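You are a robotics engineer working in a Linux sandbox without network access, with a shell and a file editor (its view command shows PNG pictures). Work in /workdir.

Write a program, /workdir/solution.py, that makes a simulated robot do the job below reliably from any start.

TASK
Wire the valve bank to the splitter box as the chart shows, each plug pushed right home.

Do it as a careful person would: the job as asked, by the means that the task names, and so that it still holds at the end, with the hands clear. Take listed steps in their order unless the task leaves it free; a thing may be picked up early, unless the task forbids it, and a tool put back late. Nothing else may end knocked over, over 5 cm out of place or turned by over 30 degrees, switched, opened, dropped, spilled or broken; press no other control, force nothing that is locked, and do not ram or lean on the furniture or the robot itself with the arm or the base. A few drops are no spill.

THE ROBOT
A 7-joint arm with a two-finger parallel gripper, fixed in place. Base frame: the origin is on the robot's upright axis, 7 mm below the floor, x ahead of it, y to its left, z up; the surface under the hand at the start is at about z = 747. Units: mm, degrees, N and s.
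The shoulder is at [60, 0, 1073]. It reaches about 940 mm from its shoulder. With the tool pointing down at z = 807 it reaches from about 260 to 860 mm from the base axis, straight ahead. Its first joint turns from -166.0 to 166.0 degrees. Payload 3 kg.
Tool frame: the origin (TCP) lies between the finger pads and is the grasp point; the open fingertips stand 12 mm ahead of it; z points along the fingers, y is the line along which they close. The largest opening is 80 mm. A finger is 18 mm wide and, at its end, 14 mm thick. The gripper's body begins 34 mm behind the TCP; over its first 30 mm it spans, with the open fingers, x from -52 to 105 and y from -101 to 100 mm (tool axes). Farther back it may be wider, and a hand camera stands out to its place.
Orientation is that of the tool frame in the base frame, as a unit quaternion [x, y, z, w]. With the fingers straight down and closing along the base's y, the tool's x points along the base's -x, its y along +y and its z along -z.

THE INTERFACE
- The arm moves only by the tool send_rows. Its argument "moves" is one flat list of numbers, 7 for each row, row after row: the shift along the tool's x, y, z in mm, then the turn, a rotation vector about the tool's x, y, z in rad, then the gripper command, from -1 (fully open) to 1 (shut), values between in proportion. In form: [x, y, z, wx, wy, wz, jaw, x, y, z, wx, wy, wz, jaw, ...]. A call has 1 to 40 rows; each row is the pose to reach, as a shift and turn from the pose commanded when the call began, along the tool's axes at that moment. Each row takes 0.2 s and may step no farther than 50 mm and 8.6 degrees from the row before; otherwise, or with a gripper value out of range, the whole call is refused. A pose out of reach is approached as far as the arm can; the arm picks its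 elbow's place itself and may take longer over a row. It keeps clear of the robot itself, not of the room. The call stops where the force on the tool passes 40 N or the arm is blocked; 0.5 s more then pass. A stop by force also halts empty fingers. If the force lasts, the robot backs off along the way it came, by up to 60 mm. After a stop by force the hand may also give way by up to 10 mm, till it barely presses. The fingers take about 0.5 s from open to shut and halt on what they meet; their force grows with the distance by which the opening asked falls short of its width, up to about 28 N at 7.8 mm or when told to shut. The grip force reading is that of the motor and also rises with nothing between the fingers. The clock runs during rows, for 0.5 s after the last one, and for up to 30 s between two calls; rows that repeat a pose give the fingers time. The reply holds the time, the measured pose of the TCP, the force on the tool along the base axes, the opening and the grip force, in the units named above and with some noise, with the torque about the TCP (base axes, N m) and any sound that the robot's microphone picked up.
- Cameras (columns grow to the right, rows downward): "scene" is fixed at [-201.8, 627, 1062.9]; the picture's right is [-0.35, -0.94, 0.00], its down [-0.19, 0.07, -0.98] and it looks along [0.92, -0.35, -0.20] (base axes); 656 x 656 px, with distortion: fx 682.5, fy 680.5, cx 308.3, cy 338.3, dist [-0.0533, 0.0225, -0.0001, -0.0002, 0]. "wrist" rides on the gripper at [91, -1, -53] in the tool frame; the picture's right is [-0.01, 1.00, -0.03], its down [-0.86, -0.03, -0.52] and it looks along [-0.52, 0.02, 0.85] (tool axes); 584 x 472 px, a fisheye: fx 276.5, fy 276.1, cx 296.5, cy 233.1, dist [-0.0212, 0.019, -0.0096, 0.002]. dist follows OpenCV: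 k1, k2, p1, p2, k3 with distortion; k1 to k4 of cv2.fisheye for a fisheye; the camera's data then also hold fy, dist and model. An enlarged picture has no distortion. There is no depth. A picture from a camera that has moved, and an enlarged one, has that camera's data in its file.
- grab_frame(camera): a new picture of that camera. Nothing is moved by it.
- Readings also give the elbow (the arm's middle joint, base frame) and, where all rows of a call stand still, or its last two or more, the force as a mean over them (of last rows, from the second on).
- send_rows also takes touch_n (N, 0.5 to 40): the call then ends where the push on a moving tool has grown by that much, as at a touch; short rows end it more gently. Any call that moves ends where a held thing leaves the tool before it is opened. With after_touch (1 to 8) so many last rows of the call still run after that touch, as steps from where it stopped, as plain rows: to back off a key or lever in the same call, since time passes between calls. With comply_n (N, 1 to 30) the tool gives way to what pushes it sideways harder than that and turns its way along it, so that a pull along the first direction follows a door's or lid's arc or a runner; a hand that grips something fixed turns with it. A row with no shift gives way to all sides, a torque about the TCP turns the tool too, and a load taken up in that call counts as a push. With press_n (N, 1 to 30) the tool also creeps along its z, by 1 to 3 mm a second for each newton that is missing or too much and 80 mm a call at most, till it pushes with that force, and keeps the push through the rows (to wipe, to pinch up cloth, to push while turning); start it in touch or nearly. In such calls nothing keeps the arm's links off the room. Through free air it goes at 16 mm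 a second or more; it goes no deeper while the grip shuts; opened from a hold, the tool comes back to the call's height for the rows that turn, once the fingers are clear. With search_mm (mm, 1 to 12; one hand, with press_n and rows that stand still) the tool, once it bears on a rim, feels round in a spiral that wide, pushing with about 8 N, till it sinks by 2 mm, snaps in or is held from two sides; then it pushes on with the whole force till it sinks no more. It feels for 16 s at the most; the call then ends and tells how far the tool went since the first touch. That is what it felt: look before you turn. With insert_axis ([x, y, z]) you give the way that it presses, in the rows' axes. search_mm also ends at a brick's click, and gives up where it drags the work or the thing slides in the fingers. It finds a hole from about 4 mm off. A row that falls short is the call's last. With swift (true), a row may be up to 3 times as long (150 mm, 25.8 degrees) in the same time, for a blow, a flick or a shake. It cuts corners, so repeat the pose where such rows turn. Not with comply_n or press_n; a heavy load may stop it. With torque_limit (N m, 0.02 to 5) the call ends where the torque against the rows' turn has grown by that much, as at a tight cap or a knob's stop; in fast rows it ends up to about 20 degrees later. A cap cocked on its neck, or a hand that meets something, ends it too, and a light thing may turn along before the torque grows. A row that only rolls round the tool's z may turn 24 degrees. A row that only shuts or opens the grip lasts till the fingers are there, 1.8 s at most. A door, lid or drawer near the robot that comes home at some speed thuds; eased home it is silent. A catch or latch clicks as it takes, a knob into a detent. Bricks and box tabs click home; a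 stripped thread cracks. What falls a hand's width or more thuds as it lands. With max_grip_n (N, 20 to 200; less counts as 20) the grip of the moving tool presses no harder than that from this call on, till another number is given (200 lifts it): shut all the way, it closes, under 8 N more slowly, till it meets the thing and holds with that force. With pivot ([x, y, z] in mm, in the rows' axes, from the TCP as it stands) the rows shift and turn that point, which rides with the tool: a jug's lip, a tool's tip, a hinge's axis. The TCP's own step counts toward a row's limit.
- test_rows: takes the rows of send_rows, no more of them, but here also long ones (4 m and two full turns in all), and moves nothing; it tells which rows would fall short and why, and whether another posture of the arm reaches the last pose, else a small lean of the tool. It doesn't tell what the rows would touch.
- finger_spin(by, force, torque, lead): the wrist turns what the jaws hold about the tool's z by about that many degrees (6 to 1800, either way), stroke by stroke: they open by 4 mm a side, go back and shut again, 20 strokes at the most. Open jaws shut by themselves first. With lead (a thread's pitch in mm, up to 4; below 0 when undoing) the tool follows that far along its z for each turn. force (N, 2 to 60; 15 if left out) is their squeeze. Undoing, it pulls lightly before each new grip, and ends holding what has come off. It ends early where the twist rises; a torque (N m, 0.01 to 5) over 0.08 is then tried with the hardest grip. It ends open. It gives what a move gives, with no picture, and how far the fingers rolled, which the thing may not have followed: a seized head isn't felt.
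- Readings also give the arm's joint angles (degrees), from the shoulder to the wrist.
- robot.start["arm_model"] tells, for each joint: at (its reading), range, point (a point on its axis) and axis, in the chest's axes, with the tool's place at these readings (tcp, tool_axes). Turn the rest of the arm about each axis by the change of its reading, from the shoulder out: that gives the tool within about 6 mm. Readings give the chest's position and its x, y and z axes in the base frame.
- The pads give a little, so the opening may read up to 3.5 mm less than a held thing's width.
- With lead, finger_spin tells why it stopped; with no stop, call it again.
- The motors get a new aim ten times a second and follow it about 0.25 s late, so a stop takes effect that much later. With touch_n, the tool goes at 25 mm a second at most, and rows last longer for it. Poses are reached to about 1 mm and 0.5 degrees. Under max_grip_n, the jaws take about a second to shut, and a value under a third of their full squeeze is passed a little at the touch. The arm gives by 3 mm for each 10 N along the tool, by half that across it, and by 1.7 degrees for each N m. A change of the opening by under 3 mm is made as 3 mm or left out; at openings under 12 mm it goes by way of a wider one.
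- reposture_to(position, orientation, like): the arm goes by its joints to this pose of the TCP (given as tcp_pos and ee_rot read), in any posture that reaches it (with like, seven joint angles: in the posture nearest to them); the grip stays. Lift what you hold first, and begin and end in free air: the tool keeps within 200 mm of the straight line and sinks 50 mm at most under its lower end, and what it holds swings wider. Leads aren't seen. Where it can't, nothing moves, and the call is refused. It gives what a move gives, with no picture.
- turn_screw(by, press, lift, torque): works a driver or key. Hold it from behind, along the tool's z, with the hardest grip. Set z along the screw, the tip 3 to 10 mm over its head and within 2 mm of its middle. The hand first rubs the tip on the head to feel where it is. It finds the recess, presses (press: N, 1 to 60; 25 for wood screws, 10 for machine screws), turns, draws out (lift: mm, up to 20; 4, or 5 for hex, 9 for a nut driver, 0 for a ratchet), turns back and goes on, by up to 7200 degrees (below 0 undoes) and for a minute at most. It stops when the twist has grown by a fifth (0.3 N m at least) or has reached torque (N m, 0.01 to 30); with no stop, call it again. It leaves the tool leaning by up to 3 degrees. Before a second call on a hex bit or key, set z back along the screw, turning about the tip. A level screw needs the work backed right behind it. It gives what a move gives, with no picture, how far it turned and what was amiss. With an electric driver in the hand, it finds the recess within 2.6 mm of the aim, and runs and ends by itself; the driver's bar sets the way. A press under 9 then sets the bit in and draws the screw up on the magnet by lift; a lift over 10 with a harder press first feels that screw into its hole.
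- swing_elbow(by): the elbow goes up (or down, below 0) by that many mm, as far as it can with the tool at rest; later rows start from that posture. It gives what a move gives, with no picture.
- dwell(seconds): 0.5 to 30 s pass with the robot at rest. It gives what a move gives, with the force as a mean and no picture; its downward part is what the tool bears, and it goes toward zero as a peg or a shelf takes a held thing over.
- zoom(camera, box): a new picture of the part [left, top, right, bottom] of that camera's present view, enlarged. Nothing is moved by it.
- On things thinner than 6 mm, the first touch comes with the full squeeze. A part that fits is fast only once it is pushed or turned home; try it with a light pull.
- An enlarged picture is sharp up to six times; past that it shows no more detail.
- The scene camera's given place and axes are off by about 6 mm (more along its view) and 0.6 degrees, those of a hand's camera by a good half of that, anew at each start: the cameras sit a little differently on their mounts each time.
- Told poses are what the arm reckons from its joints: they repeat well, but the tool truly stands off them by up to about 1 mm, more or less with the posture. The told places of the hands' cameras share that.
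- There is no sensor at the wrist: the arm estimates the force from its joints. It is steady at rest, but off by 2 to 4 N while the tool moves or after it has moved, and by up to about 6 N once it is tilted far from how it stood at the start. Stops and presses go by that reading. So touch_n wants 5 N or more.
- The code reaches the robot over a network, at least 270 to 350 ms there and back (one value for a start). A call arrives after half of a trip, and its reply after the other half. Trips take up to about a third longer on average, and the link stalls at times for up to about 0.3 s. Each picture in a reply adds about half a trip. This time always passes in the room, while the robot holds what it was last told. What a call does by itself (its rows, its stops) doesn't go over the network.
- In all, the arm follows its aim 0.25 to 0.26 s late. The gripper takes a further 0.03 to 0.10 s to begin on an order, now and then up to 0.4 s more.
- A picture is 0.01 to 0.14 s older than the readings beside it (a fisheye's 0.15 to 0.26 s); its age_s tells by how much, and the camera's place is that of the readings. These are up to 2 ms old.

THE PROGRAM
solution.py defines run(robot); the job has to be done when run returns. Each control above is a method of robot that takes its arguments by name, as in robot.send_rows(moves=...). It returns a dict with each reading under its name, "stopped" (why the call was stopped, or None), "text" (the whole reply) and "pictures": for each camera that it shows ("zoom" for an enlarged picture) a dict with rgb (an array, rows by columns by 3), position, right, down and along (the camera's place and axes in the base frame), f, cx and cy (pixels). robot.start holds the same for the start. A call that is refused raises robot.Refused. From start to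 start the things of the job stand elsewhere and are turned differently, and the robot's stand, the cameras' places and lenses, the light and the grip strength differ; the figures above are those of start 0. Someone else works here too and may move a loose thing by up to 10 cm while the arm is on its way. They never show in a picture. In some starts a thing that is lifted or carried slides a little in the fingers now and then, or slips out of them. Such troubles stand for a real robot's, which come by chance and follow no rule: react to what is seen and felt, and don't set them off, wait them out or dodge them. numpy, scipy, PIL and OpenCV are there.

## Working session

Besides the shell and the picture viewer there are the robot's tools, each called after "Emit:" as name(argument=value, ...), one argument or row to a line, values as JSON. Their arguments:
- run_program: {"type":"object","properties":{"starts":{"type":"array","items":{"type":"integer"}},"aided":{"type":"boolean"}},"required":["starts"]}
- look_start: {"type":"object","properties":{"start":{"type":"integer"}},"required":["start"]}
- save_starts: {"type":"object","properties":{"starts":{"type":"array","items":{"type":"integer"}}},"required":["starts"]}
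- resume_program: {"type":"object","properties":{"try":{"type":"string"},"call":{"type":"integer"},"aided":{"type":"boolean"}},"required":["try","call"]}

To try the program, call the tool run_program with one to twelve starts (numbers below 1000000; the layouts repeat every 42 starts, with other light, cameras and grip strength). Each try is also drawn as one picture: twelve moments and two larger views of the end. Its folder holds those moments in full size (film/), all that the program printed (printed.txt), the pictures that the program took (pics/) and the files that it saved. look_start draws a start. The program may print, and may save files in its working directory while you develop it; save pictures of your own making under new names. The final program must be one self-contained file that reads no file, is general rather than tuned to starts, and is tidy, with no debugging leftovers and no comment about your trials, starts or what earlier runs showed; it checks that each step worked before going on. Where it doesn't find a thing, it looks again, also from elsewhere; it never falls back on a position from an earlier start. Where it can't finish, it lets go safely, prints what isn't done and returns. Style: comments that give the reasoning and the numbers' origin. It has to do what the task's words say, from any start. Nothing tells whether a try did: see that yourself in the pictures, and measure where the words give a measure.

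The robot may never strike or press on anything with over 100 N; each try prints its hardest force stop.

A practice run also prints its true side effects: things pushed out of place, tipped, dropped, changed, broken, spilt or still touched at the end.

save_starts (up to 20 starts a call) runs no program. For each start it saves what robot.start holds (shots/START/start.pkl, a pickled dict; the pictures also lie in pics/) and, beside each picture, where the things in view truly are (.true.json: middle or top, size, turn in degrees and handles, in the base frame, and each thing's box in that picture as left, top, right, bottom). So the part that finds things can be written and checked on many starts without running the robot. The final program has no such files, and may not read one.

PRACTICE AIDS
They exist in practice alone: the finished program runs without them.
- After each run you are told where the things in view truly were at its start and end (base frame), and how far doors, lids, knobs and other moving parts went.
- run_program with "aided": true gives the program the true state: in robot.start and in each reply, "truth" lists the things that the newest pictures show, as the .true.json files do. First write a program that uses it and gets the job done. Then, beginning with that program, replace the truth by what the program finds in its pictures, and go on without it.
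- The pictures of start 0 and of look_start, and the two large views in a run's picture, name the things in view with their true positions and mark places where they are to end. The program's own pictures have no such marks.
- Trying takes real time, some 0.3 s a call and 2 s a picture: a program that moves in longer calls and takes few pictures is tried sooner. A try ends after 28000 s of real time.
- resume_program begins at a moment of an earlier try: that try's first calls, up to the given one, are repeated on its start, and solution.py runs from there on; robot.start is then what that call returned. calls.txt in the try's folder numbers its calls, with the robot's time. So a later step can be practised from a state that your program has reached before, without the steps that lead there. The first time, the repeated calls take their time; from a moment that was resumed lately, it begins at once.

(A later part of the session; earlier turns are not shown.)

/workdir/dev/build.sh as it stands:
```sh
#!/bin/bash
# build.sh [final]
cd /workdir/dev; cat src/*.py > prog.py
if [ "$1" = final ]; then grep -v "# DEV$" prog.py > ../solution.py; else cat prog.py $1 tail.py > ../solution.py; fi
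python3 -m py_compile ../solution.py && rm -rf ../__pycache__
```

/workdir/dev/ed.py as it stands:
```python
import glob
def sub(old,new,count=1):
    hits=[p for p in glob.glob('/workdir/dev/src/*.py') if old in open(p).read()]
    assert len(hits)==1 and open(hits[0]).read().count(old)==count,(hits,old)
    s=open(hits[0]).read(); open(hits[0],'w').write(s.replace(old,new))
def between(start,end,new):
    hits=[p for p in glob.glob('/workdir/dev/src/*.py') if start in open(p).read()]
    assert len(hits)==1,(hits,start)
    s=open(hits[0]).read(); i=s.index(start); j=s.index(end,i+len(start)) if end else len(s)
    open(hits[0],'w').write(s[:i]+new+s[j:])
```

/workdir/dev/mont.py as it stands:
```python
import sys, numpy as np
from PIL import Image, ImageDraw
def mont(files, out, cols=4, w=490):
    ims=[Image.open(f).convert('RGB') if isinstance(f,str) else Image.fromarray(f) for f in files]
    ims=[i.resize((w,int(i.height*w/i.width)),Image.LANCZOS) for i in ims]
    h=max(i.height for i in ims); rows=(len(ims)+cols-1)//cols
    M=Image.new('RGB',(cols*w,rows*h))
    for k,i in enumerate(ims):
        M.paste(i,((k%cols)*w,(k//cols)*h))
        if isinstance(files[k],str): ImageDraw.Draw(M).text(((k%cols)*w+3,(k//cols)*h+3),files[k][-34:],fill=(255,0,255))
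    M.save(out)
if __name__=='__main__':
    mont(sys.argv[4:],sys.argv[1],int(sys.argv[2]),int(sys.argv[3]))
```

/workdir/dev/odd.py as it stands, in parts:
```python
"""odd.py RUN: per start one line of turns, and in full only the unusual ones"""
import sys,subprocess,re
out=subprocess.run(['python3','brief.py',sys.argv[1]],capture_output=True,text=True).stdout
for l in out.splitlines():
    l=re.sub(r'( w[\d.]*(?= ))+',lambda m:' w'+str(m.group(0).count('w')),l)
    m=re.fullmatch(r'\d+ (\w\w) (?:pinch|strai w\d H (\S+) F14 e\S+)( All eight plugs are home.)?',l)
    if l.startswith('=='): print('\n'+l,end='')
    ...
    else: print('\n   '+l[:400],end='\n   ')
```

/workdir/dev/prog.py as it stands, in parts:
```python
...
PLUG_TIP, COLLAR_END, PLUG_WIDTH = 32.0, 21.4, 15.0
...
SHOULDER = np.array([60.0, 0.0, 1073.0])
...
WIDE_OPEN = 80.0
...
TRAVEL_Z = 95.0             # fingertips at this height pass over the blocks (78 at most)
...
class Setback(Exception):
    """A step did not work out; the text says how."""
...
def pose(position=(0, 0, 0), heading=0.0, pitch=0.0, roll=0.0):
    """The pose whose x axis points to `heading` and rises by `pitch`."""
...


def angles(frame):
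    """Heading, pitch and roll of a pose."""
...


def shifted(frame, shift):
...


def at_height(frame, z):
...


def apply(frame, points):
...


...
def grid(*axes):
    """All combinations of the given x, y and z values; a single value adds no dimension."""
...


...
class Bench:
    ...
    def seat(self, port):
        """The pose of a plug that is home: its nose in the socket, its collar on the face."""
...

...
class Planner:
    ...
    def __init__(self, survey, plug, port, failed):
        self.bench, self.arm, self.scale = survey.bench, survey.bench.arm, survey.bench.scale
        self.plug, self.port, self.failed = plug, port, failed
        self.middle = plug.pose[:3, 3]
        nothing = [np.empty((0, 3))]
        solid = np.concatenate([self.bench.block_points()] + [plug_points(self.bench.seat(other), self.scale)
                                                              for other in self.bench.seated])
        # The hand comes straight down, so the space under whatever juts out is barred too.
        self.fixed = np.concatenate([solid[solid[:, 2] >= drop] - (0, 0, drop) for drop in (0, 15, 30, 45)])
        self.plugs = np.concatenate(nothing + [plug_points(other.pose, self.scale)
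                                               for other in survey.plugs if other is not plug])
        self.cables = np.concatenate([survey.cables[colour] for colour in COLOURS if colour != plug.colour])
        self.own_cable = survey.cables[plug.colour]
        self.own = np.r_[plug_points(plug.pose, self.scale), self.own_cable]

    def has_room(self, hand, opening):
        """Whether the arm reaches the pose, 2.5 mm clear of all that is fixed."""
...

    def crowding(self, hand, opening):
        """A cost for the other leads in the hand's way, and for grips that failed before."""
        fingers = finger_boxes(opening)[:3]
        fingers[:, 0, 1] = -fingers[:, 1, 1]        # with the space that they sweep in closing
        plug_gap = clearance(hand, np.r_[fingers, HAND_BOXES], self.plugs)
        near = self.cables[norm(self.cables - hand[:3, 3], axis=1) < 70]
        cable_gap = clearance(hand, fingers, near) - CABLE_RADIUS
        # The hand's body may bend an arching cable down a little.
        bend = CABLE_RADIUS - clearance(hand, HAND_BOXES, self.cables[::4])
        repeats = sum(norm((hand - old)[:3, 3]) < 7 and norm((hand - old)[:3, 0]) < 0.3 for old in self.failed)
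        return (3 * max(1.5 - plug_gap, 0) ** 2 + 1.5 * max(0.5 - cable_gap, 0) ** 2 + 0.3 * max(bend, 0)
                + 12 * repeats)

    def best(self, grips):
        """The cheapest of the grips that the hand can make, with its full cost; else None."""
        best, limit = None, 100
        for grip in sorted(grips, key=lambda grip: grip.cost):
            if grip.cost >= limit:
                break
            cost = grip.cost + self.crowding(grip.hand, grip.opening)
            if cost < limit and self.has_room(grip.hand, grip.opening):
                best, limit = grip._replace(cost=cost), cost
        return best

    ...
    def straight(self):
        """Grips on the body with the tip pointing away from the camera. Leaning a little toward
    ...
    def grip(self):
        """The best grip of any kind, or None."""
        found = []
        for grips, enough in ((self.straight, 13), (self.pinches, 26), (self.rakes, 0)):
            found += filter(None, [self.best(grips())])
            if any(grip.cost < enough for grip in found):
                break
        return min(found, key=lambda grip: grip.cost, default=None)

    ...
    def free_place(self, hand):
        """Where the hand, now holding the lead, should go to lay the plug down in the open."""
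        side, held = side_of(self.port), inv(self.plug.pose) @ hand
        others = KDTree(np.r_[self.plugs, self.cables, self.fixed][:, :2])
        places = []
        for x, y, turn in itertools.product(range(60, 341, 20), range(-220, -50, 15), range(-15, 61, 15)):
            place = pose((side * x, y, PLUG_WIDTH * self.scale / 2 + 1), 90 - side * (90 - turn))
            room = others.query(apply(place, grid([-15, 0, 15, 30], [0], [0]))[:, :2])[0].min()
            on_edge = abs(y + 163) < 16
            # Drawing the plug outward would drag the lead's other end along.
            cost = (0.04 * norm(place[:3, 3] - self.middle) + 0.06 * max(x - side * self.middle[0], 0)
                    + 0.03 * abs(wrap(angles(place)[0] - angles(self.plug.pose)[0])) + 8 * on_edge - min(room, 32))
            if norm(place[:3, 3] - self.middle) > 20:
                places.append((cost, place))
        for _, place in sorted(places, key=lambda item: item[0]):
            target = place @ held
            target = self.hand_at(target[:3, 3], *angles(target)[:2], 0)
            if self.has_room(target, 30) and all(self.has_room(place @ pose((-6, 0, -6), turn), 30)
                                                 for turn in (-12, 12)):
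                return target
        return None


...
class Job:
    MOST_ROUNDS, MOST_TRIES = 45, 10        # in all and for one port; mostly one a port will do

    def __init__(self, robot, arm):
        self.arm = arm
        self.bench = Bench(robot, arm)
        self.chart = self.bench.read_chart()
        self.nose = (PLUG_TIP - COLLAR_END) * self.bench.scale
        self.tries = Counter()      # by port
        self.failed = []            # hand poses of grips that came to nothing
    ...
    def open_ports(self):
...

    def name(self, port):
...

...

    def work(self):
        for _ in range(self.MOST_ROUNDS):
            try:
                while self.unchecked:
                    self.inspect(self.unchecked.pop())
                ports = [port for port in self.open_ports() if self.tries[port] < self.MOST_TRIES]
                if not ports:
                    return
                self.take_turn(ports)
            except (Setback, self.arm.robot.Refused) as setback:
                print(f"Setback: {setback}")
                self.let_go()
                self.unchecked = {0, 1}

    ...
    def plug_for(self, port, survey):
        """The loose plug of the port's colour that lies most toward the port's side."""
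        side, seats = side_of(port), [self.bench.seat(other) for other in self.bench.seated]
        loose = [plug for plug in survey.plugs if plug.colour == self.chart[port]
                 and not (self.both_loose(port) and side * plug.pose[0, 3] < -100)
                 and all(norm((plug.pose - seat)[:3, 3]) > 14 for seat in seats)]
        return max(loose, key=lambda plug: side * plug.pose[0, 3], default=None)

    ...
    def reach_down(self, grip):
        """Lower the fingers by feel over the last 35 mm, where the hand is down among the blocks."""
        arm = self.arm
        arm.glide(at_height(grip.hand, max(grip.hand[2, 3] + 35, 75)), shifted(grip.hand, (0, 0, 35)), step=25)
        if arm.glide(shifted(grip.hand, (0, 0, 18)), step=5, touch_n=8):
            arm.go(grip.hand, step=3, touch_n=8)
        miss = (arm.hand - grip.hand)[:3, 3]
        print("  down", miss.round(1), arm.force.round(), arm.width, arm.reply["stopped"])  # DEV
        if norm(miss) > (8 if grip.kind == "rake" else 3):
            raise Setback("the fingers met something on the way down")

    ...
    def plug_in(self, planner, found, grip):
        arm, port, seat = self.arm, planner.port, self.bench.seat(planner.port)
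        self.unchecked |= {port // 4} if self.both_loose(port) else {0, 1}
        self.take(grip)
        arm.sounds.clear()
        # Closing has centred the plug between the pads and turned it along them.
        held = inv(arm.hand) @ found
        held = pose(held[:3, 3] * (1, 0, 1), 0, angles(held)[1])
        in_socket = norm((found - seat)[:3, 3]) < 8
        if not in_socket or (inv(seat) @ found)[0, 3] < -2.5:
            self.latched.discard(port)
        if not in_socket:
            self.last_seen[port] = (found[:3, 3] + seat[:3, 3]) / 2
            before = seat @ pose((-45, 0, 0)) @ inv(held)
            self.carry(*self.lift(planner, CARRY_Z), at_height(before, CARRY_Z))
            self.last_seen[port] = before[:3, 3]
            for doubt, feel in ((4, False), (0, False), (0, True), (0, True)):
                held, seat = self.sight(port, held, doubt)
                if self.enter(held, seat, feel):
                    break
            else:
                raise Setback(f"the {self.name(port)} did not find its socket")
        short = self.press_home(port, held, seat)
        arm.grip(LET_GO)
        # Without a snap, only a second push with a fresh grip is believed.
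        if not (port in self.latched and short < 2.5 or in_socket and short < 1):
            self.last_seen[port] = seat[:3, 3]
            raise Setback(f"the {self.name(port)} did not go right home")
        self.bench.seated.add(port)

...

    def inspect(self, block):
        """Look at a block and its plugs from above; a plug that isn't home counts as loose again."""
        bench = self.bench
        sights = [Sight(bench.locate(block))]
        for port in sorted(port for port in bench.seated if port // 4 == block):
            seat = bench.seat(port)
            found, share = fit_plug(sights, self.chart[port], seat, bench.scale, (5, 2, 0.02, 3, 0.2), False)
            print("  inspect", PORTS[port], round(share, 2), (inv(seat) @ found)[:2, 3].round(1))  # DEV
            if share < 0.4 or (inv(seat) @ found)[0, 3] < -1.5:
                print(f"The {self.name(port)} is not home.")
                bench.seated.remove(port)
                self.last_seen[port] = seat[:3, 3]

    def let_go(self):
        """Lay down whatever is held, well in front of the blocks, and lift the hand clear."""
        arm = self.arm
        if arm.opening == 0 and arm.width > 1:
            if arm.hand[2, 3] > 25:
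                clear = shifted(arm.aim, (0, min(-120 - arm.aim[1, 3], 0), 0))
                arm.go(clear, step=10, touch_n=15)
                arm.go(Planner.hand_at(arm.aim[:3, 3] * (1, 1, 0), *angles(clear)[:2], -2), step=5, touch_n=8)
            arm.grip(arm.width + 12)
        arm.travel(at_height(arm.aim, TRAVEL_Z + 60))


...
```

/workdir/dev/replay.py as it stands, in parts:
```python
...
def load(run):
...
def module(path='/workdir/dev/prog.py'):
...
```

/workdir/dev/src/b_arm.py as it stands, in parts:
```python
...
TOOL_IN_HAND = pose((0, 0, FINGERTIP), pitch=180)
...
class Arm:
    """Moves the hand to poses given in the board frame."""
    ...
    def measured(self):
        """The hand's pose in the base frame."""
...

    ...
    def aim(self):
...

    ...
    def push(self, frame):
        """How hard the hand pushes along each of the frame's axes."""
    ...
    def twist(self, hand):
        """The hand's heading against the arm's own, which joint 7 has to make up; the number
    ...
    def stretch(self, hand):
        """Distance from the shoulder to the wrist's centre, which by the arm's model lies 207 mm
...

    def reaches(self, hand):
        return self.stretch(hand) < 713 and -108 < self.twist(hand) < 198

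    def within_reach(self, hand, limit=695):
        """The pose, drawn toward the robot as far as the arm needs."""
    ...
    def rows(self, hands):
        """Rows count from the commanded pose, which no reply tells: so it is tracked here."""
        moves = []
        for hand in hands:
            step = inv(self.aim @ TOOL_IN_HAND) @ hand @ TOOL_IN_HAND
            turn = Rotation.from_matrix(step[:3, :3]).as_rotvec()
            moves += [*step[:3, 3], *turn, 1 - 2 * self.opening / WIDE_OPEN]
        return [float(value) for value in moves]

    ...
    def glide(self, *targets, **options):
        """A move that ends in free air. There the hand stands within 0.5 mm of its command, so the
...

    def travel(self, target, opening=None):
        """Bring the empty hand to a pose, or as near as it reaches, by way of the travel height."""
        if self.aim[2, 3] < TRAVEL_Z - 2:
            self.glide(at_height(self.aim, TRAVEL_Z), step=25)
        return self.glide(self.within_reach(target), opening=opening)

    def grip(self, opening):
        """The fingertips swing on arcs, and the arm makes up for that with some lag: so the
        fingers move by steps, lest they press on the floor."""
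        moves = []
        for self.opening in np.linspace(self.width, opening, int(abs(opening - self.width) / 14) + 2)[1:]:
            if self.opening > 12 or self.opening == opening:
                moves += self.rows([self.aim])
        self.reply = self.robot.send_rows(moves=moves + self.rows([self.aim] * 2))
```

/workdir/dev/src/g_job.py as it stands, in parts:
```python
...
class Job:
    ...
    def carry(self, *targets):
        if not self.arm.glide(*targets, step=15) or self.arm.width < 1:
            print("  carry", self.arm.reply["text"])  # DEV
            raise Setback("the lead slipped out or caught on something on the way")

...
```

View /tmp/m.png

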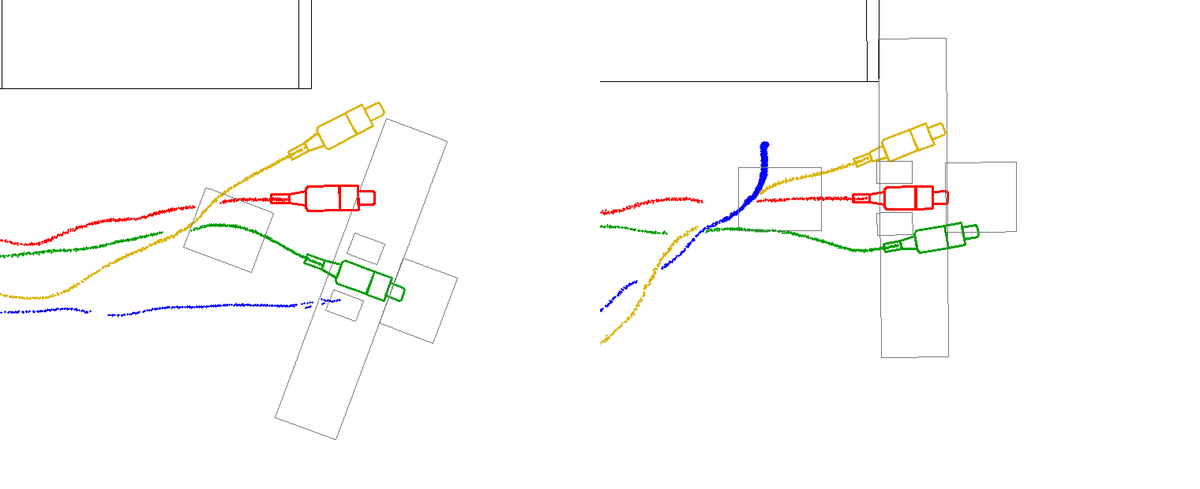

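```bash
cd /workdir/dev; cp -r src src_v3; cat > e.py <<'E'
from ed import *
between('''        others = KDTree(np.r_[self.plugs''','''            if norm(place[:3, 3] - self.middle) > 20''','''        others = KDTree(np.r_[self.plugs, self.cables, self.fixed][:, :2])
        tail = apply(self.plug.pose, (-140, 0, 0))
        places = []
        for x, y, turn in itertools.product(range(60, 341, 20), range(-220, -50, 15), range(-15, 61, 15)):
            place = pose((side * x, y, PLUG_WIDTH * self.scale / 2 + 1), 90 - side * (90 - turn))
            room = others.query(apply(place, grid([-15, 0, 15, 30], [0], [0]))[:, :2])[0].min()
            on_edge = abs(y + 163) < 16
            # Once let go, the plug swings back in line with its stiff cable.
            behind, aside, _ = apply(inv(place), tail)
            kink = abs(np.degrees(np.arctan2(aside, -behind)))
            # Drawing the plug outward would drag the lead's other end along.
            cost = (0.04 * norm(place[:3, 3] - self.middle) + 0.06 * max(x - side * self.middle[0], 0)
                    + 0.005 * kink ** 2 + 8 * on_edge - min(room, 32))
''')
sub('''        self.middle = plug.pose[:3, 3]
''','''        self.middle = plug.pose[:3, 3]
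        self.in_socket = norm(self.middle - self.bench.seat(port)[:3, 3]) < 9
''')
sub('''        found = []
        for grips, enough''','''        if self.in_socket:
            return self.best(self.straight())
        found = []
        for grips, enough''')
sub('''        in_socket = norm((found - seat)[:3, 3]) < 8
        if not in_socket or''','''        if not planner.in_socket or''')
sub('        if not in_socket:\n','        if not planner.in_socket:\n')
sub('or in_socket and short','or planner.in_socket and short')
sub('''[self.bench.seat(other) for other in self.bench.seated]
        loose''','''[self.bench.seat(other) for other in range(8) if other != port]
        loose''')
between('''    def work(self):''','''                ports = [port for port in self.open''','''    def work(self):
        gone_over = False
        for _ in range(self.MOST_ROUNDS):
            try:
                # A latched plug has 1.5 mm of play, and may creep back within it as its lead pulls.
                # So when all are in, those that have done so are pressed once more.
                while self.unchecked:
                    self.inspect(self.unchecked.pop(), play=2.0)
                if not self.open_ports() and not gone_over:
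                    gone_over = True
                    for block in (1, 0):
                        self.inspect(block, play=0.85)
''')
sub('''    def inspect(self, block):
        """Look at a block and its plugs from above; a plug that isn't home counts as loose again."""''','''    def inspect(self, block, play):
        """Look at a block from above; a plug that stands out by over `play` mm is to do again."""''')
sub('[0, 3] < -1.5:','[0, 3] < -play:')
sub('''                print(f"The {self.name(port)} is not home.")''','''                print(f"The {self.name(port)} needs another push.")''')
between('''        moves = []
        for self.opening in''','','''        steps = np.linspace(self.width, opening, int(abs(opening - self.width) / 14) + 2)[1:-1]
        self.opening, moves = opening, []
        for width in [*steps[steps > 12], opening, opening, opening]:       # small steps fail under 12 mm
            moves += [0.0] * 6 + [float(1 - 2 * width / WIDE_OPEN)]
        self.reply = self.robot.send_rows(moves=moves)


''')
E
python3 e.py; cat > /tmp/t1.py <<'E'
# test only: drop plugs on purpose
_sight, _n = Job.sight, [0]
def sight(self, port, held, doubt):
    _n[0] += 1
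    if _n[0] in (2, 6, 9):
        _sight(self, port, held, doubt)
    if _n[0] in (2, 4, 6, 9, 12):
        print("INJECT drop"); self.arm.grip(30.0); self.arm.grip(0.0)
    return _sight(self, port, held, doubt)
Job.sight = sight
E
./build.sh /tmp/t1.py
```

```text
(no output)
```

Emit:
run_program(
  starts=[187,56,5,24],
  aided=true,
)

```text
start 187: the program ran to its end; ended at 550 s after 568 calls; force stops 0; side effects: none; picture: runs/022_start187/film.png
truly, at the start (base frame, mm): yellow lead middle [544.0, 420.0, 748.0]; yellow plug middle [354.0, 605.0, 753.0], turned 13.0 degrees; yellow plug middle [776.0, 262.0, 753.0], turned -107.0 degrees; red lead middle [536.0, 408.0, 748.0]; red plug middle [325.0, 574.0, 753.0], turned 28.0 degrees; red plug middle [758.0, 240.0, 753.0], turned -127.0 degrees; green lead middle [537.0, 373.0, 748.0]; green plug middle [297.0, 547.0, 753.0], turned 53.0 degrees; green plug middle [769.0, 189.0, 753.0], turned -127.0 degrees; blue lead middle [493.0, 372.0, 748.0]; blue plug middle [272.0, 524.0, 753.0], turned 20.0 degrees; blue plug middle [725.0, 201.0, 753.0], turned -138.0 degrees; wiring board middle [583.0, 468.0, 741.0], turned -37.0 degrees; splitter box middle [735.0, 403.0, 784.0], turned -37.0 degrees; valve bank middle [487.0, 590.0, 785.0], turned -37.0 degrees
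truly, at the end (base frame, mm): yellow lead middle [448.0, 432.0, 755.0]; yellow plug middle [265.0, 617.0, 756.0], turned -12.0 degrees; yellow plug middle [711.0, 299.0, 753.0], turned -117.0 degrees; red lead middle [531.0, 403.0, 748.0]; red plug middle [314.0, 583.0, 753.0], turned 26.0 degrees; red plug middle [767.0, 233.0, 753.0], turned -120.0 degrees; green lead middle [533.0, 375.0, 748.0]; green plug middle [296.0, 553.0, 753.0], turned 49.0 degrees; green plug middle [766.0, 192.0, 753.0], turned -131.0 degrees; blue lead middle [493.0, 372.0, 748.0]; blue plug middle [272.0, 524.0, 753.0], turned 20.0 degrees; blue plug middle [725.0, 201.0, 753.0], turned -138.0 degrees; valve bank middle [487.0, 590.0, 785.0], turned -37.0 degrees; wiring board middle [583.0, 468.0, 741.0], turned -37.0 degrees; splitter box middle [735.0, 403.0, 784.0], turned -37.0 degrees; wiring chart middle [790.0, 666.0, 865.0], turned -37.0 degrees
[568] Not done: red plug for port 1, blue plug for port 2, yellow plug for port 3, green plug for port 4, red plug for port A, green plug for port B, blue plug for port C, yellow plug for port D.

start 56: the program ran to its end; ended at 1236 s after 563 calls; force stops 0; side effects: none; picture: runs/022_start56/film.png
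truly, at the start (base frame, mm): yellow lead middle [565.0, 353.0, 754.0]; yellow plug middle [354.0, 559.0, 759.0], turned 46.0 degrees; yellow plug middle [776.0, 146.0, 759.0], turned -134.0 degrees; red lead middle [516.0, 353.0, 754.0]; red plug middle [306.0, 560.0, 759.0], turned 46.0 degrees; red plug middle [727.0, 147.0, 759.0], turned -134.0 degrees; green lead middle [521.0, 312.0, 754.0]; green plug middle [308.0, 509.0, 759.0], turned 44.0 degrees; green plug middle [718.0, 97.0, 759.0], turned -129.0 degrees; blue lead middle [473.0, 314.0, 754.0]; blue plug middle [260.0, 510.0, 759.0], turned 55.0 degrees; blue plug middle [677.0, 110.0, 759.0], turned -144.0 degrees; valve bank middle [504.0, 526.0, 789.0], turned -44.0 degrees; wiring board middle [584.0, 393.0, 747.0], turned -44.0 degrees
truly, at the end (base frame, mm): yellow lead middle [512.0, 286.0, 773.0]; yellow plug middle [484.0, 463.0, 802.0], turned -45.0 degrees; yellow plug middle [735.0, 219.0, 802.0], turned -45.0 degrees; red lead middle [491.0, 350.0, 771.0]; red plug middle [397.0, 549.0, 802.0], turned 140.0 degrees; red plug middle [635.0, 316.0, 802.0], turned -43.0 degrees; green lead middle [466.0, 271.0, 760.0]; green plug middle [307.0, 404.0, 755.0], turned -7.0 degrees; green plug middle [668.0, 284.0, 802.0], turned -44.0 degrees; blue lead middle [487.0, 291.0, 769.0]; blue plug middle [441.0, 506.0, 802.0], turned -44.0 degrees; blue plug middle [702.0, 251.0, 802.0], turned -45.0 degrees; splitter box middle [727.0, 311.0, 788.0], turned -44.0 degrees; wiring board middle [585.0, 394.0, 747.0], turned -44.0 degrees; valve bank middle [505.0, 528.0, 789.0], turned -45.0 degrees; wiring chart middle [679.0, 681.0, 866.0], turned -44.0 degrees
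[563] Not done: green plug for port 4.

start 5: the program ran to its end; ended at 1216 s after 614 calls; force stops 0; side effects: none; picture: runs/022_start5/film.png
truly, at the start (base frame, mm): yellow lead middle [630.0, 421.0, 743.0]; yellow plug middle [451.0, 649.0, 747.0], turned 50.0 degrees; yellow plug middle [846.0, 250.0, 747.0], turned -91.0 degrees; red lead middle [594.0, 442.0, 743.0]; red plug middle [391.0, 626.0, 747.0], turned 84.0 degrees; red plug middle [786.0, 227.0, 747.0], turned -132.0 degrees; green lead middle [567.0, 370.0, 743.0]; green plug middle [398.0, 582.0, 747.0], turned 61.0 degrees; green plug middle [745.0, 224.0, 748.0], turned -73.0 degrees; blue lead middle [556.0, 390.0, 743.0]; blue plug middle [350.0, 576.0, 747.0], turned 54.0 degrees; blue plug middle [741.0, 175.0, 747.0], turned -140.0 degrees
truly, at the end (base frame, mm): yellow lead middle [603.0, 420.0, 758.0]; yellow plug middle [552.0, 552.0, 788.0], turned -47.0 degrees; yellow plug middle [796.0, 305.0, 787.0], turned -46.0 degrees; red lead middle [543.0, 410.0, 759.0]; red plug middle [472.0, 633.0, 787.0], turned -45.0 degrees; red plug middle [704.0, 397.0, 787.0], turned -44.0 degrees; green lead middle [546.0, 365.0, 756.0]; green plug middle [592.0, 511.0, 787.0], turned -46.0 degrees; green plug middle [734.0, 367.0, 787.0], turned -45.0 degrees; blue lead middle [557.0, 385.0, 754.0]; blue plug middle [512.0, 592.0, 787.0], turned -60.0 degrees; blue plug middle [765.0, 335.0, 787.0], turned -44.0 degrees; splitter box middle [790.0, 391.0, 774.0], turned -45.0 degrees; wiring board middle [649.0, 477.0, 736.0], turned -45.0 degrees; valve bank middle [573.0, 612.0, 775.0], turned -45.0 degrees; wiring chart middle [842.0, 697.0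, 872.0], turned -46.0 degrees
[614] All eight plugs are home.

start 24: the program ran to its end; ended at 1437 s after 737 calls; force stops 0; side effects: none; picture: runs/022_start24/film.png
truly, at the start (base frame, mm): yellow lead middle [634.0, -15.0, 743.0]; yellow plug middle [607.0, 278.0, 747.0], turned 5.0 degrees; yellow plug middle [661.0, -307.0, 747.0], turned -175.0 degrees; red lead middle [596.0, 2.0, 744.0]; red plug middle [580.0, 274.0, 747.0], turned 31.0 degrees; red plug middle [631.0, -263.0, 748.0], turned -142.0 degrees; green lead middle [579.0, -29.0, 744.0]; green plug middle [545.0, 229.0, 748.0], turned 20.0 degrees; green plug middle [597.0, -281.0, 747.0], turned -159.0 degrees; blue lead middle [538.0, 15.0, 743.0]; blue plug middle [557.0, 296.0, 747.0], turned -31.0 degrees; blue plug middle [571.0, -272.0, 747.0], turned -172.0 degrees; valve bank middle [700.0, 157.0, 775.0], turned -85.0 degrees
truly, at the end (base frame, mm): yellow lead middle [551.0, -51.0, 759.0]; yellow plug middle [650.0, 124.0, 787.0], turned -85.0 degrees; yellow plug middle [681.0, -222.0, 787.0], turned -84.0 degrees; red lead middle [548.0, 25.0, 755.0]; red plug middle [640.0, 237.0, 787.0], turned -84.0 degrees; red plug middle [669.0, -92.0, 786.0], turned -84.0 degrees; green lead middle [568.0, 12.0, 765.0]; green plug middle [656.0, 67.0, 787.0], turned -132.0 degrees; green plug middle [673.0, -135.0, 787.0], turned -85.0 degrees; blue lead middle [543.0, -7.0, 754.0]; blue plug middle [645.0, 180.0, 787.0], turned -86.0 degrees; blue plug middle [677.0, -178.0, 787.0], turned -85.0 degrees; valve bank middle [704.0, 157.0, 775.0], turned -84.0 degrees; wiring board middle [677.0, 4.0, 736.0], turned -85.0 degrees; wiring chart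 middle [952.0, 20.0, 855.0], turned -82.0 degrees; splitter box middle [732.0, -152.0, 774.0], turned -85.0 degrees
[737] All eight plugs are home.
```

```bash
cd /workdir/dev; python3 odd.py 022 | sed 's/ i.:[0-9.]*,-1\.[0-9]//g; s/Setback: the lead slipped out or caught on something on the way/SLIP/g' | grep -v "^ *$" | cut -c1-260
```

```text
== 022_start187 cal 38 38 1.078:
   28 y3 pinch HIDDEN SHORT [-33.2 22.8 -27.1] [142.8 -29.4 -3.2] [-1. 1. -2.] SHORT [64.4 69.5 -28.] [170.9 -26. -0.5] [-1. -0. -3.] SHORT [-50.9 134. -26.3] [170. -26.3 -0.8] [-0. -2. -0.]
   45 g4 strai SHORT [20.6 -65.8 8.7] [26.1 -26.2 -0.8] [-1. -1. -2.] Setback: the fingers did not close on the plug alone SHORT [-107.8 118. 39.3] [135.7 -49.7 -3.1] [-0. -0. -4.] SHORT [-107.9 426.7 39.6] [134.5 -49.8 -4.1] [1. 1. -2.] SHORT [-48.3 425.4 -75
== 022_start24 cal 37 37 0.947: y3~ y3
   82 g4 strai h0.85(1.0,0.3,4.2) INJECT drop Setback: the green plug does not sit in the fingers as it should
    yD~ gB~ bC
   tcp_pos: [650.2, -224.0, 790.7]
   ee_rot: [-0.043, 0.998, -0.003, -0.044]
   ft_force: [-0.6, -1.5, -1.4]
   moment: [0.03, -0.2, 0.01]
   gripper_width: 0.0
   gripper_force: 26.3
   joint angles: [-12.5, 40.0, -8.3, 103.9, 4.9, 41.1, -27.9]
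   elbow: [317.0, -68.9, 1263.1]
   joints allow a turn about the tool's z of: [170.0, -210.0]
   chest position: [0.2, 0.0, 1073.1]
   chest axes: [[1.0, 0.0, 0.0], [0.0, 1.0, 0.0], [0.0, 0.0, 1.0]]
   176 yD strai INJECT drop carry time_s: 383.5 SLIP
    yD~ rA~
   230 g4 strai h0.89(-1.1,-13.9,-20.2) h0.87(1.5,2.9,4.8) r0.06(-3.5,3.5) Setback: the socket is not where it was
    rA~ b2~
   tcp_pos: [628.5, 65.2, 791.5]
   ee_rot: [-0.046, 0.999, -0.001, 0.001]
   ft_force: [-0.1, 0.0, 0.1]
   moment: [-0.05, 0.0, 0.08]
   gripper_width: 0.0
   gripper_force: 27.2
   joint angles: [20.0, 31.9, -12.6, 121.2, 14.0, 28.2, -8.3]
   elbow: [286.8, 64.0, 1299.3]
   joints allow a turn about the tool's z of: [150.0, -250.0]
   chest position: [0.2, 0.0, 1073.1]
   chest axes: [[1.0, 0.0, 0.0], [0.0, 1.0, 0.0], [0.0, 0.0, 1.0]]
   288 g4 strai h0.88(1.2,1.4,2.9) INJECT drop carry time_s: 618.0 SLIP
   312 rA strai h1.0(1.9,1.1,4.1) w2 H 0.7 F14 e3
    gB
   tcp_pos: [614.1, 177.7, 791.0]
   ee_rot: [-0.045, 0.998, -0.002, -0.044]
   ft_force: [-0.8, -0.9, -0.9]
   moment: [0.0, -0.37, -0.06]
   gripper_width: 0.0
   gripper_force: 26.6
   joint angles: [30.5, 34.3, -12.7, 115.2, 14.0, 36.9, 2.9]
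   elbow: [280.1, 107.9, 1289.1]
   joints allow a turn about the tool's z of: [140.0, -260.0]
   chest position: [0.2, 0.0, 1073.1]
   chest axes: [[1.0, 0.0, 0.0], [0.0, 1.0, 0.0], [0.0, 0.0, 1.0]]
   380 b2 strai INJECT drop carry time_s: 789.5 SLIP
   404 g4 strai h0.95(6.5,-8.9,-14.5) h0.93(8.6,0.5,-0.0) h0.91(3.2,0.6,-0.3) w8 HNOSNAP 4.6 F21 e4 Setback: the green plug for port 4 did not go right home
   455 g4 strai w7 H 0.8 F14 e4 i4:0.82,-0.
   489 b2 pinch Setback: no free place for the blue plug for port 2 i4:0.81,0.1
   502 b2 pinch Setback: no free place for the blue plug for port 2 i4:0.82,-0.1
   515 b2 pinch Setback: no free place for the blue plug for port 2 i4:0.84,-0.
    b2~ b2 r1~
   tcp_pos: [611.1, 233.8, 790.6]
   ee_rot: [-0.047, 0.998, -0.003, -0.043]
   ft_force: [-1.1, 1.1, -0.5]
   moment: [-0.1, -0.14, -0.03]
   gripper_width: 0.0
   gripper_force: 26.2
   joint angles: [46.4, 38.8, -24.1, 110.7, 25.9, 40.7, 0.3]
   elbow: [261.0, 163.1, 1272.0]
   joints allow a turn about the tool's z of: [140.0, -260.0]
   chest position: [0.2, 0.0, 1073.1]
   chest axes: [[1.0, 0.0, 0.0], [0.0, 1.0, 0.0], [0.0, 0.0, 1.0]]
   595 r1 strai INJECT drop carry time_s: 1209.4 SLIP i4:0.85,-0.4
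   617 r1 pinch Setback: no free place for the red plug for port 1 i4:0.87,-0.4
   630 yD strai w2 H -0.7 F14 e2 i4:0.88,-0.3
    r1~
   680 r1 strai w2 H 1.2 F14 e2 The red plug for port A needs another push. i4:0.87,-0.3
    rA OK
== 022_start5 cal 38 38 0.95:
   28 y3 pinch HIDDEN
    g4
   74 yD rake
   tcp_pos: [742.3, 313.3, 789.0]
   ee_rot: [-0.378, 0.926, 0.001, -0.001]
   ft_force: [-0.7, -0.5, 0.5]
   moment: [0.04, -0.18, 0.04]
   gripper_width: 0.0
   gripper_force: 25.0
   joint angles: [16.5, 58.7, 11.8, 70.3, -12.8, 52.4, -13.9]
   elbow: [353.9, 105.0, 1168.0]
   joints allow a turn about the tool's z of: [150.0, -210.0]
   chest position: [0.1, 0.1, 1073.2]
   chest axes: [[1.0, 0.0, 0.0], [0.0, 1.0, 0.0], [0.0, 0.0, 1.0]]
   87 bC strai h0.98(-0.1,3.2,7.5) INJECT drop carry time_s: 209.8 SLIP
    bC rA~
   tcp_pos: [681.7, 376.2, 790.4]
   ee_rot: [-0.378, 0.925, -0.016, -0.042]
   ft_force: [-0.8, -0.4, 2.0]
   moment: [0.12, -0.17, 0.1]
   gripper_width: 0.0
   gripper_force: 25.7
   joint angles: [21.1, 56.8, 14.5, 73.3, -16.0, 56.9, -5.3]
   elbow: [340.2, 130.1, 1179.0]
   joints allow a turn about the tool's z of: [140.0, -220.0]
   chest position: [0.1, 0.1, 1073.2]
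   chest axes: [[1.0, 0.0, 0.0], [0.0, 1.0, 0.0], [0.0, 0.0, 1.0]]
   161 rA strai INJECT drop carry time_s: 350.9 SLIP
   183 rA pinch Setback: no free place for the red plug for port A
   196 rA pinch HIDDEN
    rA gB~
   tcp_pos: [491.0, 571.0, 791.3]
   ee_rot: [-0.378, 0.925, -0.017, -0.043]
   ft_force: [-1.6, -0.4, 0.6]
   moment: [0.08, -0.16, 0.24]
   gripper_width: 0.0
   gripper_force: 25.1
   joint angles: [82.5, 64.1, -43.3, 75.2, 45.0, 63.7, -12.4]
   elbow: [157.0, 300.2, 1157.1]
   joints allow a turn about the tool's z of: [130.0, -230.0]
   chest position: [0.1, 0.1, 1073.2]
   chest axes: [[1.0, 0.0, 0.0], [0.0, 1.0, 0.0], [0.0, 0.0, 1.0]]
   265 b2 strai INJECT drop carry time_s: 581.7 SLIP
    b2 y3 gB~
   tcp_pos: [712.9, 345.3, 788.2]
   ee_rot: [-0.378, 0.926, 0.0, 0.0]
   ft_force: [-1.2, 0.0, 0.2]
   moment: [0.09, -0.21, 0.05]
   gripper_width: 0.0
   gripper_force: 26.2
   joint angles: [57.2, 66.2, -43.7, 73.1, 47.6, 58.9, -37.7]
   elbow: [276.9, 233.2, 1146.1]
   joints allow a turn about the tool's z of: [160.0, -210.0]
   chest position: [0.1, 0.1, 1073.2]
   chest axes: [[1.0, 0.0, 0.0], [0.0, 1.0, 0.0], [0.0, 0.0, 1.0]]
   379 gB strai INJECT drop carry time_s: 790.5 SLIP
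   403 gB pinch Setback: no free place for the green plug for port B
    gB~ gB r1~ yD
   tcp_pos: [452.2, 612.4, 790.3]
   ee_rot: [-0.382, 0.923, -0.018, -0.038]
   ft_force: [0.1, -0.6, 0.7]
   moment: [0.06, -0.18, 0.13]
   gripper_width: 0.0
   gripper_force: 26.3
   joint angles: [85.5, 66.1, -43.4, 71.2, 45.5, 64.8, -7.6]
   elbow: [141.1, 307.8, 1146.1]
   joints allow a turn about the tool's z of: [130.0, -230.0]
   chest position: [0.1, 0.1, 1073.2]
   chest axes: [[1.0, 0.0, 0.0], [0.0, 1.0, 0.0], [0.0, 0.0, 1.0]]
   518 r1 strai INJECT drop carry time_s: 1070.0 SLIP
    r1~
   557 r1 strai h1.0(0.2,0.5,4.3) w3 H 0.4 F14 e3 The green plug for port 4 needs another push.
    g4 OK
== 022_start56 cal 38 38 1.02: y3
   tcp_pos: [421.8, 486.8, 804.3]
   ee_rot: [-0.384, 0.922, -0.015, -0.041]
   ft_force: [1.1, 0.2, -1.7]
   moment: [-0.01, 0.06, -0.06]
   gripper_width: 0.0
   gripper_force: 28.0
   joint angles: [62.9, 35.4, -9.9, 109.8, 10.5, 40.6, 1.0]
   elbow: [186.1, 216.0, 1282.9]
   joints allow a turn about the tool's z of: [140.0, -250.0]
   chest position: [0.1, 0.0, 1073.1]
   chest axes: [[1.0, 0.0, 0.0], [0.0, 1.0, 0.0], [0.0, 0.0, 1.0]]
   65 b2 strai INJECT drop carry time_s: 147.1 SLIP
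    b2
   tcp_pos: [507.2, 398.6, 804.0]
   ee_rot: [-0.387, 0.921, -0.017, -0.039]
   ft_force: [-2.8, 0.4, -0.1]
   moment: [0.04, -0.3, -0.06]
   gripper_width: 0.0
   gripper_force: 29.8
   joint angles: [52.0, 34.5, -10.4, 111.7, 8.9, 39.5, -9.5]
   elbow: [223.0, 185.0, 1287.2]
   joints allow a turn about the tool's z of: [150.0, -240.0]
   chest position: [0.1, 0.0, 1073.1]
   chest axes: [[1.0, 0.0, 0.0], [0.0, 1.0, 0.0], [0.0, 0.0, 1.0]]
   121 g4 strai INJECT drop carry time_s: 245.1 SLIP
    rA
   176 g4 pinch Setback: no free place for the green plug for port 4
    gB~
   205 g4 pinch Setback: the green plug is no longer where it was
   tcp_pos: [679.3, 229.6, 803.9]
   ee_rot: [-0.387, 0.921, -0.016, -0.04]
   ft_force: [-0.6, -0.4, -1.4]
   moment: [-0.02, -0.06, -0.06]
   gripper_width: 0.0
   gripper_force: 30.3
   joint angles: [35.6, 43.9, -16.9, 96.2, 13.5, 46.6, -32.6]
   elbow: [297.9, 141.1, 1245.9]
   joints allow a turn about the tool's z of: [170.0, -210.0]
   chest position: [0.1, 0.0, 1073.1]
   chest axes: [[1.0, 0.0, 0.0], [0.0, 1.0, 0.0], [0.0, 0.0, 1.0]]
   218 bC strai INJECT drop carry time_s: 441.0 SLIP
   242 bC pinch Setback: no free place for the blue plug for port C
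    bC~ gB
   306 g4 pinch Setback: no free place for the green plug for port 4
   319 g4 pinch Setback: no free place for the green plug for port 4
   332 g4 pinch Setback: no free place for the green plug for port 4
    bC
   383 g4 pinch Setback: no free place for the green plug for port 4
   396 g4 pinch Setback: no free place for the green plug for port 4
    g4~ r1~
   tcp_pos: [376.1, 527.8, 803.3]
   ee_rot: [-0.389, 0.92, -0.017, -0.041]
   ft_force: [-2.1, 0.6, -1.2]
   moment: [-0.2, -0.25, 0.0]
   gripper_width: 0.0
   gripper_force: 29.9
   joint angles: [8.1, 58.6, 57.8, 103.8, -56.8, 59.0, 45.4]
   elbow: [339.9, 111.0, 1200.0]
   joints allow a turn about the tool's z of: [140.0, -260.0]
   chest position: [0.1, 0.0, 1073.1]
   chest axes: [[1.0, 0.0, 0.0], [0.0, 1.0, 0.0], [0.0, 0.0, 1.0]]
   442 r1 strai INJECT drop carry time_s: 1035.4 SLIP
    r1~ r1 g4~
   533 yD strai w1 H -0.1 F14 e4 Not done: green plug for port 4.
```

```bash
cd /workdir/dev; sed -i 's/print("  carry", self.arm.reply\["text"\])/print("  carry", self.arm.reply["stopped"], self.arm.width)/' src/g_job.py; sed -n '/^\[28\]/,/^\[45\]/p' ../runs/022_start187/notes.txt | cut -c1-150; cat > jl.py <<'E'
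from replay import *
m=module()
L=pickle.load(open(f'/workdir/runs/{sys.argv[1]}/log.pkl','rb'))
class R: start=L[0][2]
a=m.Arm(R)
for i in range(int(sys.argv[2]),int(sys.argv[3])):
    n,k,r=L[i]
    if n!='send_rows': continue
    a.reply=r; h=a.measured(); print(i,len(k['moves'])//7,h[:3,3].round(),m.angles(h).round(),'tw',round(a.twist(h)),'st',round(a.stretch(h)),np.round(r['joint angles']).astype(int),r.get("joints allow a turn about the tool's z of"),str(r['stopped'])[:40])
E
python3 jl.py 022_start187 27 56
```

```text
[28]   option red plug for port 1 [-264.  -74.    8.] [156.  -0.] 0.0 0 ('pinch', np.float64(18.9), array([176., -30.]))
[28]   option blue plug for port 2 [-277. -147.    8.] [147.  -0.] 0.0 0 ('straight', np.float64(0.0), array([147.,  -5.]))
[28]   option yellow plug for port 3 [-260.  -34.    8.] [140.  -0.] 0.0 48 ('pinch', np.float64(24.7), array([-80., -30.]))
[28]   option green plug for port 4 [-270. -110.    8.] [-180.   -0.] 0.32 0 ('pinch', np.float64(17.0), array([-160.,   -0.]))
[28] DO yellow plug for port 3 pinch
[31]   HIDDEN
[34]   down [-0.7  0.1  0.4] [-2.  1. -2.] 48.0 None
[35]   width 15.1 16.2
[40]   SHORT [-33.2  22.8 -27.1] [142.8 -29.4  -3.2] [-1.  1. -2.]
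[42]   SHORT [ 64.4  69.5 -28. ] [170.9 -26.   -0.5] [-1. -0. -3.]
[44]   SHORT [-50.9 134.  -26.3] [170.  -26.3  -0.8] [-0. -2. -0.]
[45]   option red plug for port 1 [-277.  -74.    4.] [152.   1.] 0.0 0 ('pinch', np.float64(19.2), array([172., -15.]))
27 5 [417. 563. 876.] [53. -0.  0.] tw -5 st 580 [ 53  33   6 100  -4  48   7] [140.0, -240.0] None
29 25 [364. 597. 845.] [-137.    0.   -0.] tw 160 st 582 [  32   43   35   98  -31   50 -142] [310.0, -80.0] None
30 4 [357. 601. 841.] [-117.    0.    0.] tw 179 st 582 [  31   45   39   97  -35   51 -159] [320.0, -60.0] None
32 8 [357. 601. 787.] [-117.  -30.   -0.] tw 179 st 505 [  51   42    5  108  -74   -2 -115] [360.0, -90.0] None
33 5 [357. 601. 770.] [-117.  -30.   -0.] tw 179 st 509 [  54   45    1  106  -77   -4 -110] [360.0, -100.0] None
34 8 [357. 601. 752.] [-117.  -30.   -0.] tw 179 st 515 [  58   48   -4  103  -81   -6 -104] [360.0, -100.0] None
35 5 [356. 601. 752.] [-117.  -30.   -0.] tw 179 st 515 [  58   47   -4  104  -81   -6 -104] [360.0, -100.0] None
36 17 [262. 609. 773.] [-107.  -30.   -0.] tw 181 st 482 [  72   44  -11  104 -104  -12  -79] [220.0, -190.0] None
37 7 [263. 609. 753.] [-107.  -30.   -0.] tw 181 st 488 [  64   46   -2  102 -110   -7  -78] [240.0, -190.0] None
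38 3 [263. 609. 753.] [-107.  -30.   -0.] tw 181 st 488 [  64   46   -2  102 -110   -7  -78] [240.0, -190.0] None
39 5 [263. 608. 842.] [-107.  -30.   -0.] tw 181 st 464 [  92   42  -36  101 -110  -26  -62] [190.0, -190.0] None
40 25 [268. 614. 847.] [-135.  -26.   -0.] tw 153 st 486 [  96   50  -31   80 -163  -33   22] [100.0, -230.0] None
42 25 [268. 613. 848.] [-136.  -26.   -1.] tw 152 st 485 [  96   50  -32   80 -163  -33   22] [100.0, -230.0] None
44 25 [268. 612. 850.] [-137.  -26.   -1.] tw 152 st 484 [  97   49  -32   81 -163  -33   23] [100.0, -230.0] None
46 7 [268. 611. 850.] [-138.  -26.   -1.] tw 151 st 483 [  97   50  -32   81 -162  -33   24] [100.0, -230.0] None
48 8 [306. 553. 803.] [-167.  -51.   -3.] tw 127 st 453 [ 130   79  -70   96 -140  -26   53] [0.0, -280.0] None
49 5 [306. 553. 786.] [-167.  -52.   -3.] tw 127 st 457 [ 130   81  -70   95 -138  -25   54] [0.0, -280.0] None
50 8 [306. 552. 769.] [-167.  -51.   -3.] tw 127 st 463 [ 129   83  -69   94 -137  -24   54] [0.0, -280.0] None
51 4 [306. 552. 769.] [-167.  -51.   -3.] tw 127 st 463 [ 129   83  -69   94 -137  -24   54] [0.0, -280.0] None
52 4 [306. 552. 768.] [-167.  -52.   -3.] tw 127 st 463 [ 129   83  -69   94 -137  -24   54] [0.0, -280.0] None
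53 4 [306. 552. 841.] [-167.  -51.   -3.] tw 127 st 441 [ 130   73  -70   97 -148  -26   56] [0.0, -270.0] None
54 3 [306. 552. 901.] [-167.  -51.   -3.] tw 127 st 430 [ 131   66  -72   98 -155  -28   57] [0.0, -270.0] None
55 23 [311. 552. 900.] [-171.  -50.   -3.] tw 123 st 441 [ 127   65  -68   92 -164  -33   67] [50.0, -270.0] None
```

```bash
cd /workdir/dev; cat > e.py <<'E'
from ed import *
sub('''    def reaches(self, hand):''','''    def wrist_bend(self, hand):
        """The angle from the forearm to the fingers in the arm's plane, as a straight-line fit to
        the arm's model for grips on the table. Where it passes zero, the wrist may flip over."""
        hand = self.board @ hand
        outward = (hand[:3, 3] - SHOULDER)[:2]
        lean = np.degrees(np.arcsin(-hand[:2, 2] @ outward / norm(outward)))
        return 0.115 * norm(outward) - 40 - 1.6 * lean

    def reaches(self, hand):''')
between('''    def travel(self, target''','''    def grip(self, opening)''','''    def rise(self, z):
        if self.aim[2, 3] < z - 2:
            self.glide(at_height(self.aim, z), step=25)

    def travel(self, target, opening=None):
        """Bring the empty hand to a pose, or as near as it reaches, by way of the travel height."""
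        self.rise(TRAVEL_Z)
        joints, target = self.reply["joint angles"], self.within_reach(target)
        flipped = abs(joints[4]) > 80 and joints[5] < 10
        if flipped or not self.glide(target, opening=opening):
            self.unwind()
            if not self.glide(target, opening=opening):
                raise Setback("the arm did not get where it was sent")

    def unwind(self):
        """Go by the joints to the plain posture: elbow up, forearm unrolled. On such a move the hand
        may stray by 200 mm and sink by 50, so it starts well in front of the blocks and above them."""
        x = np.clip(self.aim[0, 3], -200, 200)
        print("  UNWIND", np.round(self.reply["joint angles"]))  # DEV
        self.glide(pose((x, -200, 170), *angles(self.aim)), step=25)
        print("  from", self.hand[:3, 3].round(), np.round(self.reply["joint angles"]))  # DEV
        hand = pose((x, -200, 260), 90)
        tool = self.board @ hand @ TOOL_IN_HAND
        like = [angles(self.board @ hand)[0] - self.twist(hand), 0, 0, 120, 0, 60, -self.twist(hand)]
        self.reply = self.robot.reposture_to(position=tool[:3, 3].tolist(), like=[float(joint) for joint in like],
                                             orientation=Rotation.from_matrix(tool[:3, :3]).as_quat().tolist())
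        self.commanded, self.checks = self.measured(), 0
        print("  to", self.hand[:3, 3].round(), np.round(self.reply["joint angles"]), self.reply["stopped"])  # DEV

''')
sub('''        arm.travel(at_height(arm.aim, TRAVEL_Z + 60))''','''        arm.rise(TRAVEL_Z + 60)''')
between('''        arm.glide(at_height(grip.hand, max(''','''        if arm.glide(shifted(grip.hand, (0, 0, 18))''','''        above = shifted(grip.hand, (0, 0, 35))
        if not arm.glide(at_height(above, max(above[2, 3], 75)), above, step=25):
            raise Setback("the arm did not get above the grip")
''')
sub('''        """A cost for the other leads in the hand's way, and for grips that failed before."""''','''        """A cost for the other leads in the hand's way, for grips that failed before, and for
        those that may flip the wrist."""''')
sub('''                + 12 * repeats)''','''                + 12 * repeats + 0.5 * max(10 - self.arm.wrist_bend(hand), 0))''')
sub('def crowding(self','def drawbacks(self'); sub('self.crowding(','self.drawbacks(')
between('''        for x, y, turn in itertools.product(range(60''','''            room = others.query''','''        for x, y, heading in itertools.product(range(40, 341, 20), range(-220, -50, 15), range(-15, 196, 15)):
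            place = pose((side * x, y, PLUG_WIDTH * self.scale / 2 + 1), heading)
''')
between('''            if self.has_room(target, 30) and all(''','''                return target''','''            regrips = [place @ pose((-6, 0, -6), turn) for turn in (-12, 12)]
            if (abs(self.arm.twist(target) - self.arm.twist(hand)) < 120 and self.arm.wrist_bend(place) > 10
                    and all(self.has_room(each, 30) for each in [target] + regrips)):
''')
sub('MOST_ROUNDS, MOST_TRIES = 45, 10','MOST_ROUNDS, MOST_TRIES = 60, 14')
E
python3 e.py; cat > /tmp/t2.py <<'E'
def run(robot):
    arm = Arm(robot); arm.board = pose((583, 468, 745), -37); arm.opening = 27.0
    arm.travel(pose((-320, -25, 130), 90), 80.0); print(arm.hand[:3, 3], arm.reply["joint angles"])
E
./build.sh /tmp/t2.py; sed -n 37,42p ../runs/022_start187/calls.txt | cut -c1-100
```

```text
37 80.3 s send_rows
38 82.0 s send_rows
39 83.8 s send_rows
40 85.7 s send_rows
41 86.0 s grab_frame
42 87.4 s send_rows
```

Emit:
resume_program(
  try="022_start187",
  call=38,
  aided=true,
)

```text
start 187: the program ran to its end; ended at 93 s after 4 calls; force stops 0; side effects: none; picture: runs/023_start187/film.png
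truly, at the start (base frame, mm): yellow lead middle [544.0, 420.0, 748.0]; yellow plug middle [354.0, 605.0, 753.0], turned 13.0 degrees; yellow plug middle [776.0, 262.0, 753.0], turned -107.0 degrees; red lead middle [536.0, 408.0, 748.0]; red plug middle [325.0, 574.0, 753.0], turned 28.0 degrees; red plug middle [758.0, 240.0, 753.0], turned -127.0 degrees; green lead middle [537.0, 373.0, 748.0]; green plug middle [297.0, 547.0, 753.0], turned 53.0 degrees; green plug middle [769.0, 189.0, 753.0], turned -127.0 degrees; blue lead middle [493.0, 372.0, 748.0]; blue plug middle [272.0, 524.0, 753.0], turned 20.0 degrees; blue plug middle [725.0, 201.0, 753.0], turned -138.0 degrees; wiring board middle [583.0, 468.0, 741.0], turned -37.0 degrees; splitter box middle [735.0, 403.0, 784.0], turned -37.0 degrees; valve bank middle [487.0, 590.0, 785.0], turned -37.0 degrees
truly, at the end (base frame, mm): yellow lead middle [448.0, 432.0, 755.0]; yellow plug middle [265.0, 617.0, 756.0], turned -12.0 degrees; yellow plug middle [711.0, 299.0, 753.0], turned -117.0 degrees; red lead middle [531.0, 402.0, 748.0]; red plug middle [315.0, 583.0, 753.0], turned 25.0 degrees; red plug middle [767.0, 233.0, 753.0], turned -120.0 degrees; green lead middle [536.0, 373.0, 748.0]; green plug middle [297.0, 547.0, 753.0], turned 51.0 degrees; green plug middle [769.0, 189.0, 753.0], turned -128.0 degrees; blue lead middle [493.0, 372.0, 748.0]; blue plug middle [272.0, 524.0, 753.0], turned 20.0 degrees; blue plug middle [725.0, 201.0, 753.0], turned -138.0 degrees; valve bank middle [487.0, 590.0, 785.0], turned -37.0 degrees; wiring board middle [583.0, 468.0, 741.0], turned -37.0 degrees
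[4] [-319.73434744  -25.20754221  129.400024  ] [64.0, 36.5, 5.3, 93.8, -4.1, 49.9, 17.8]
```

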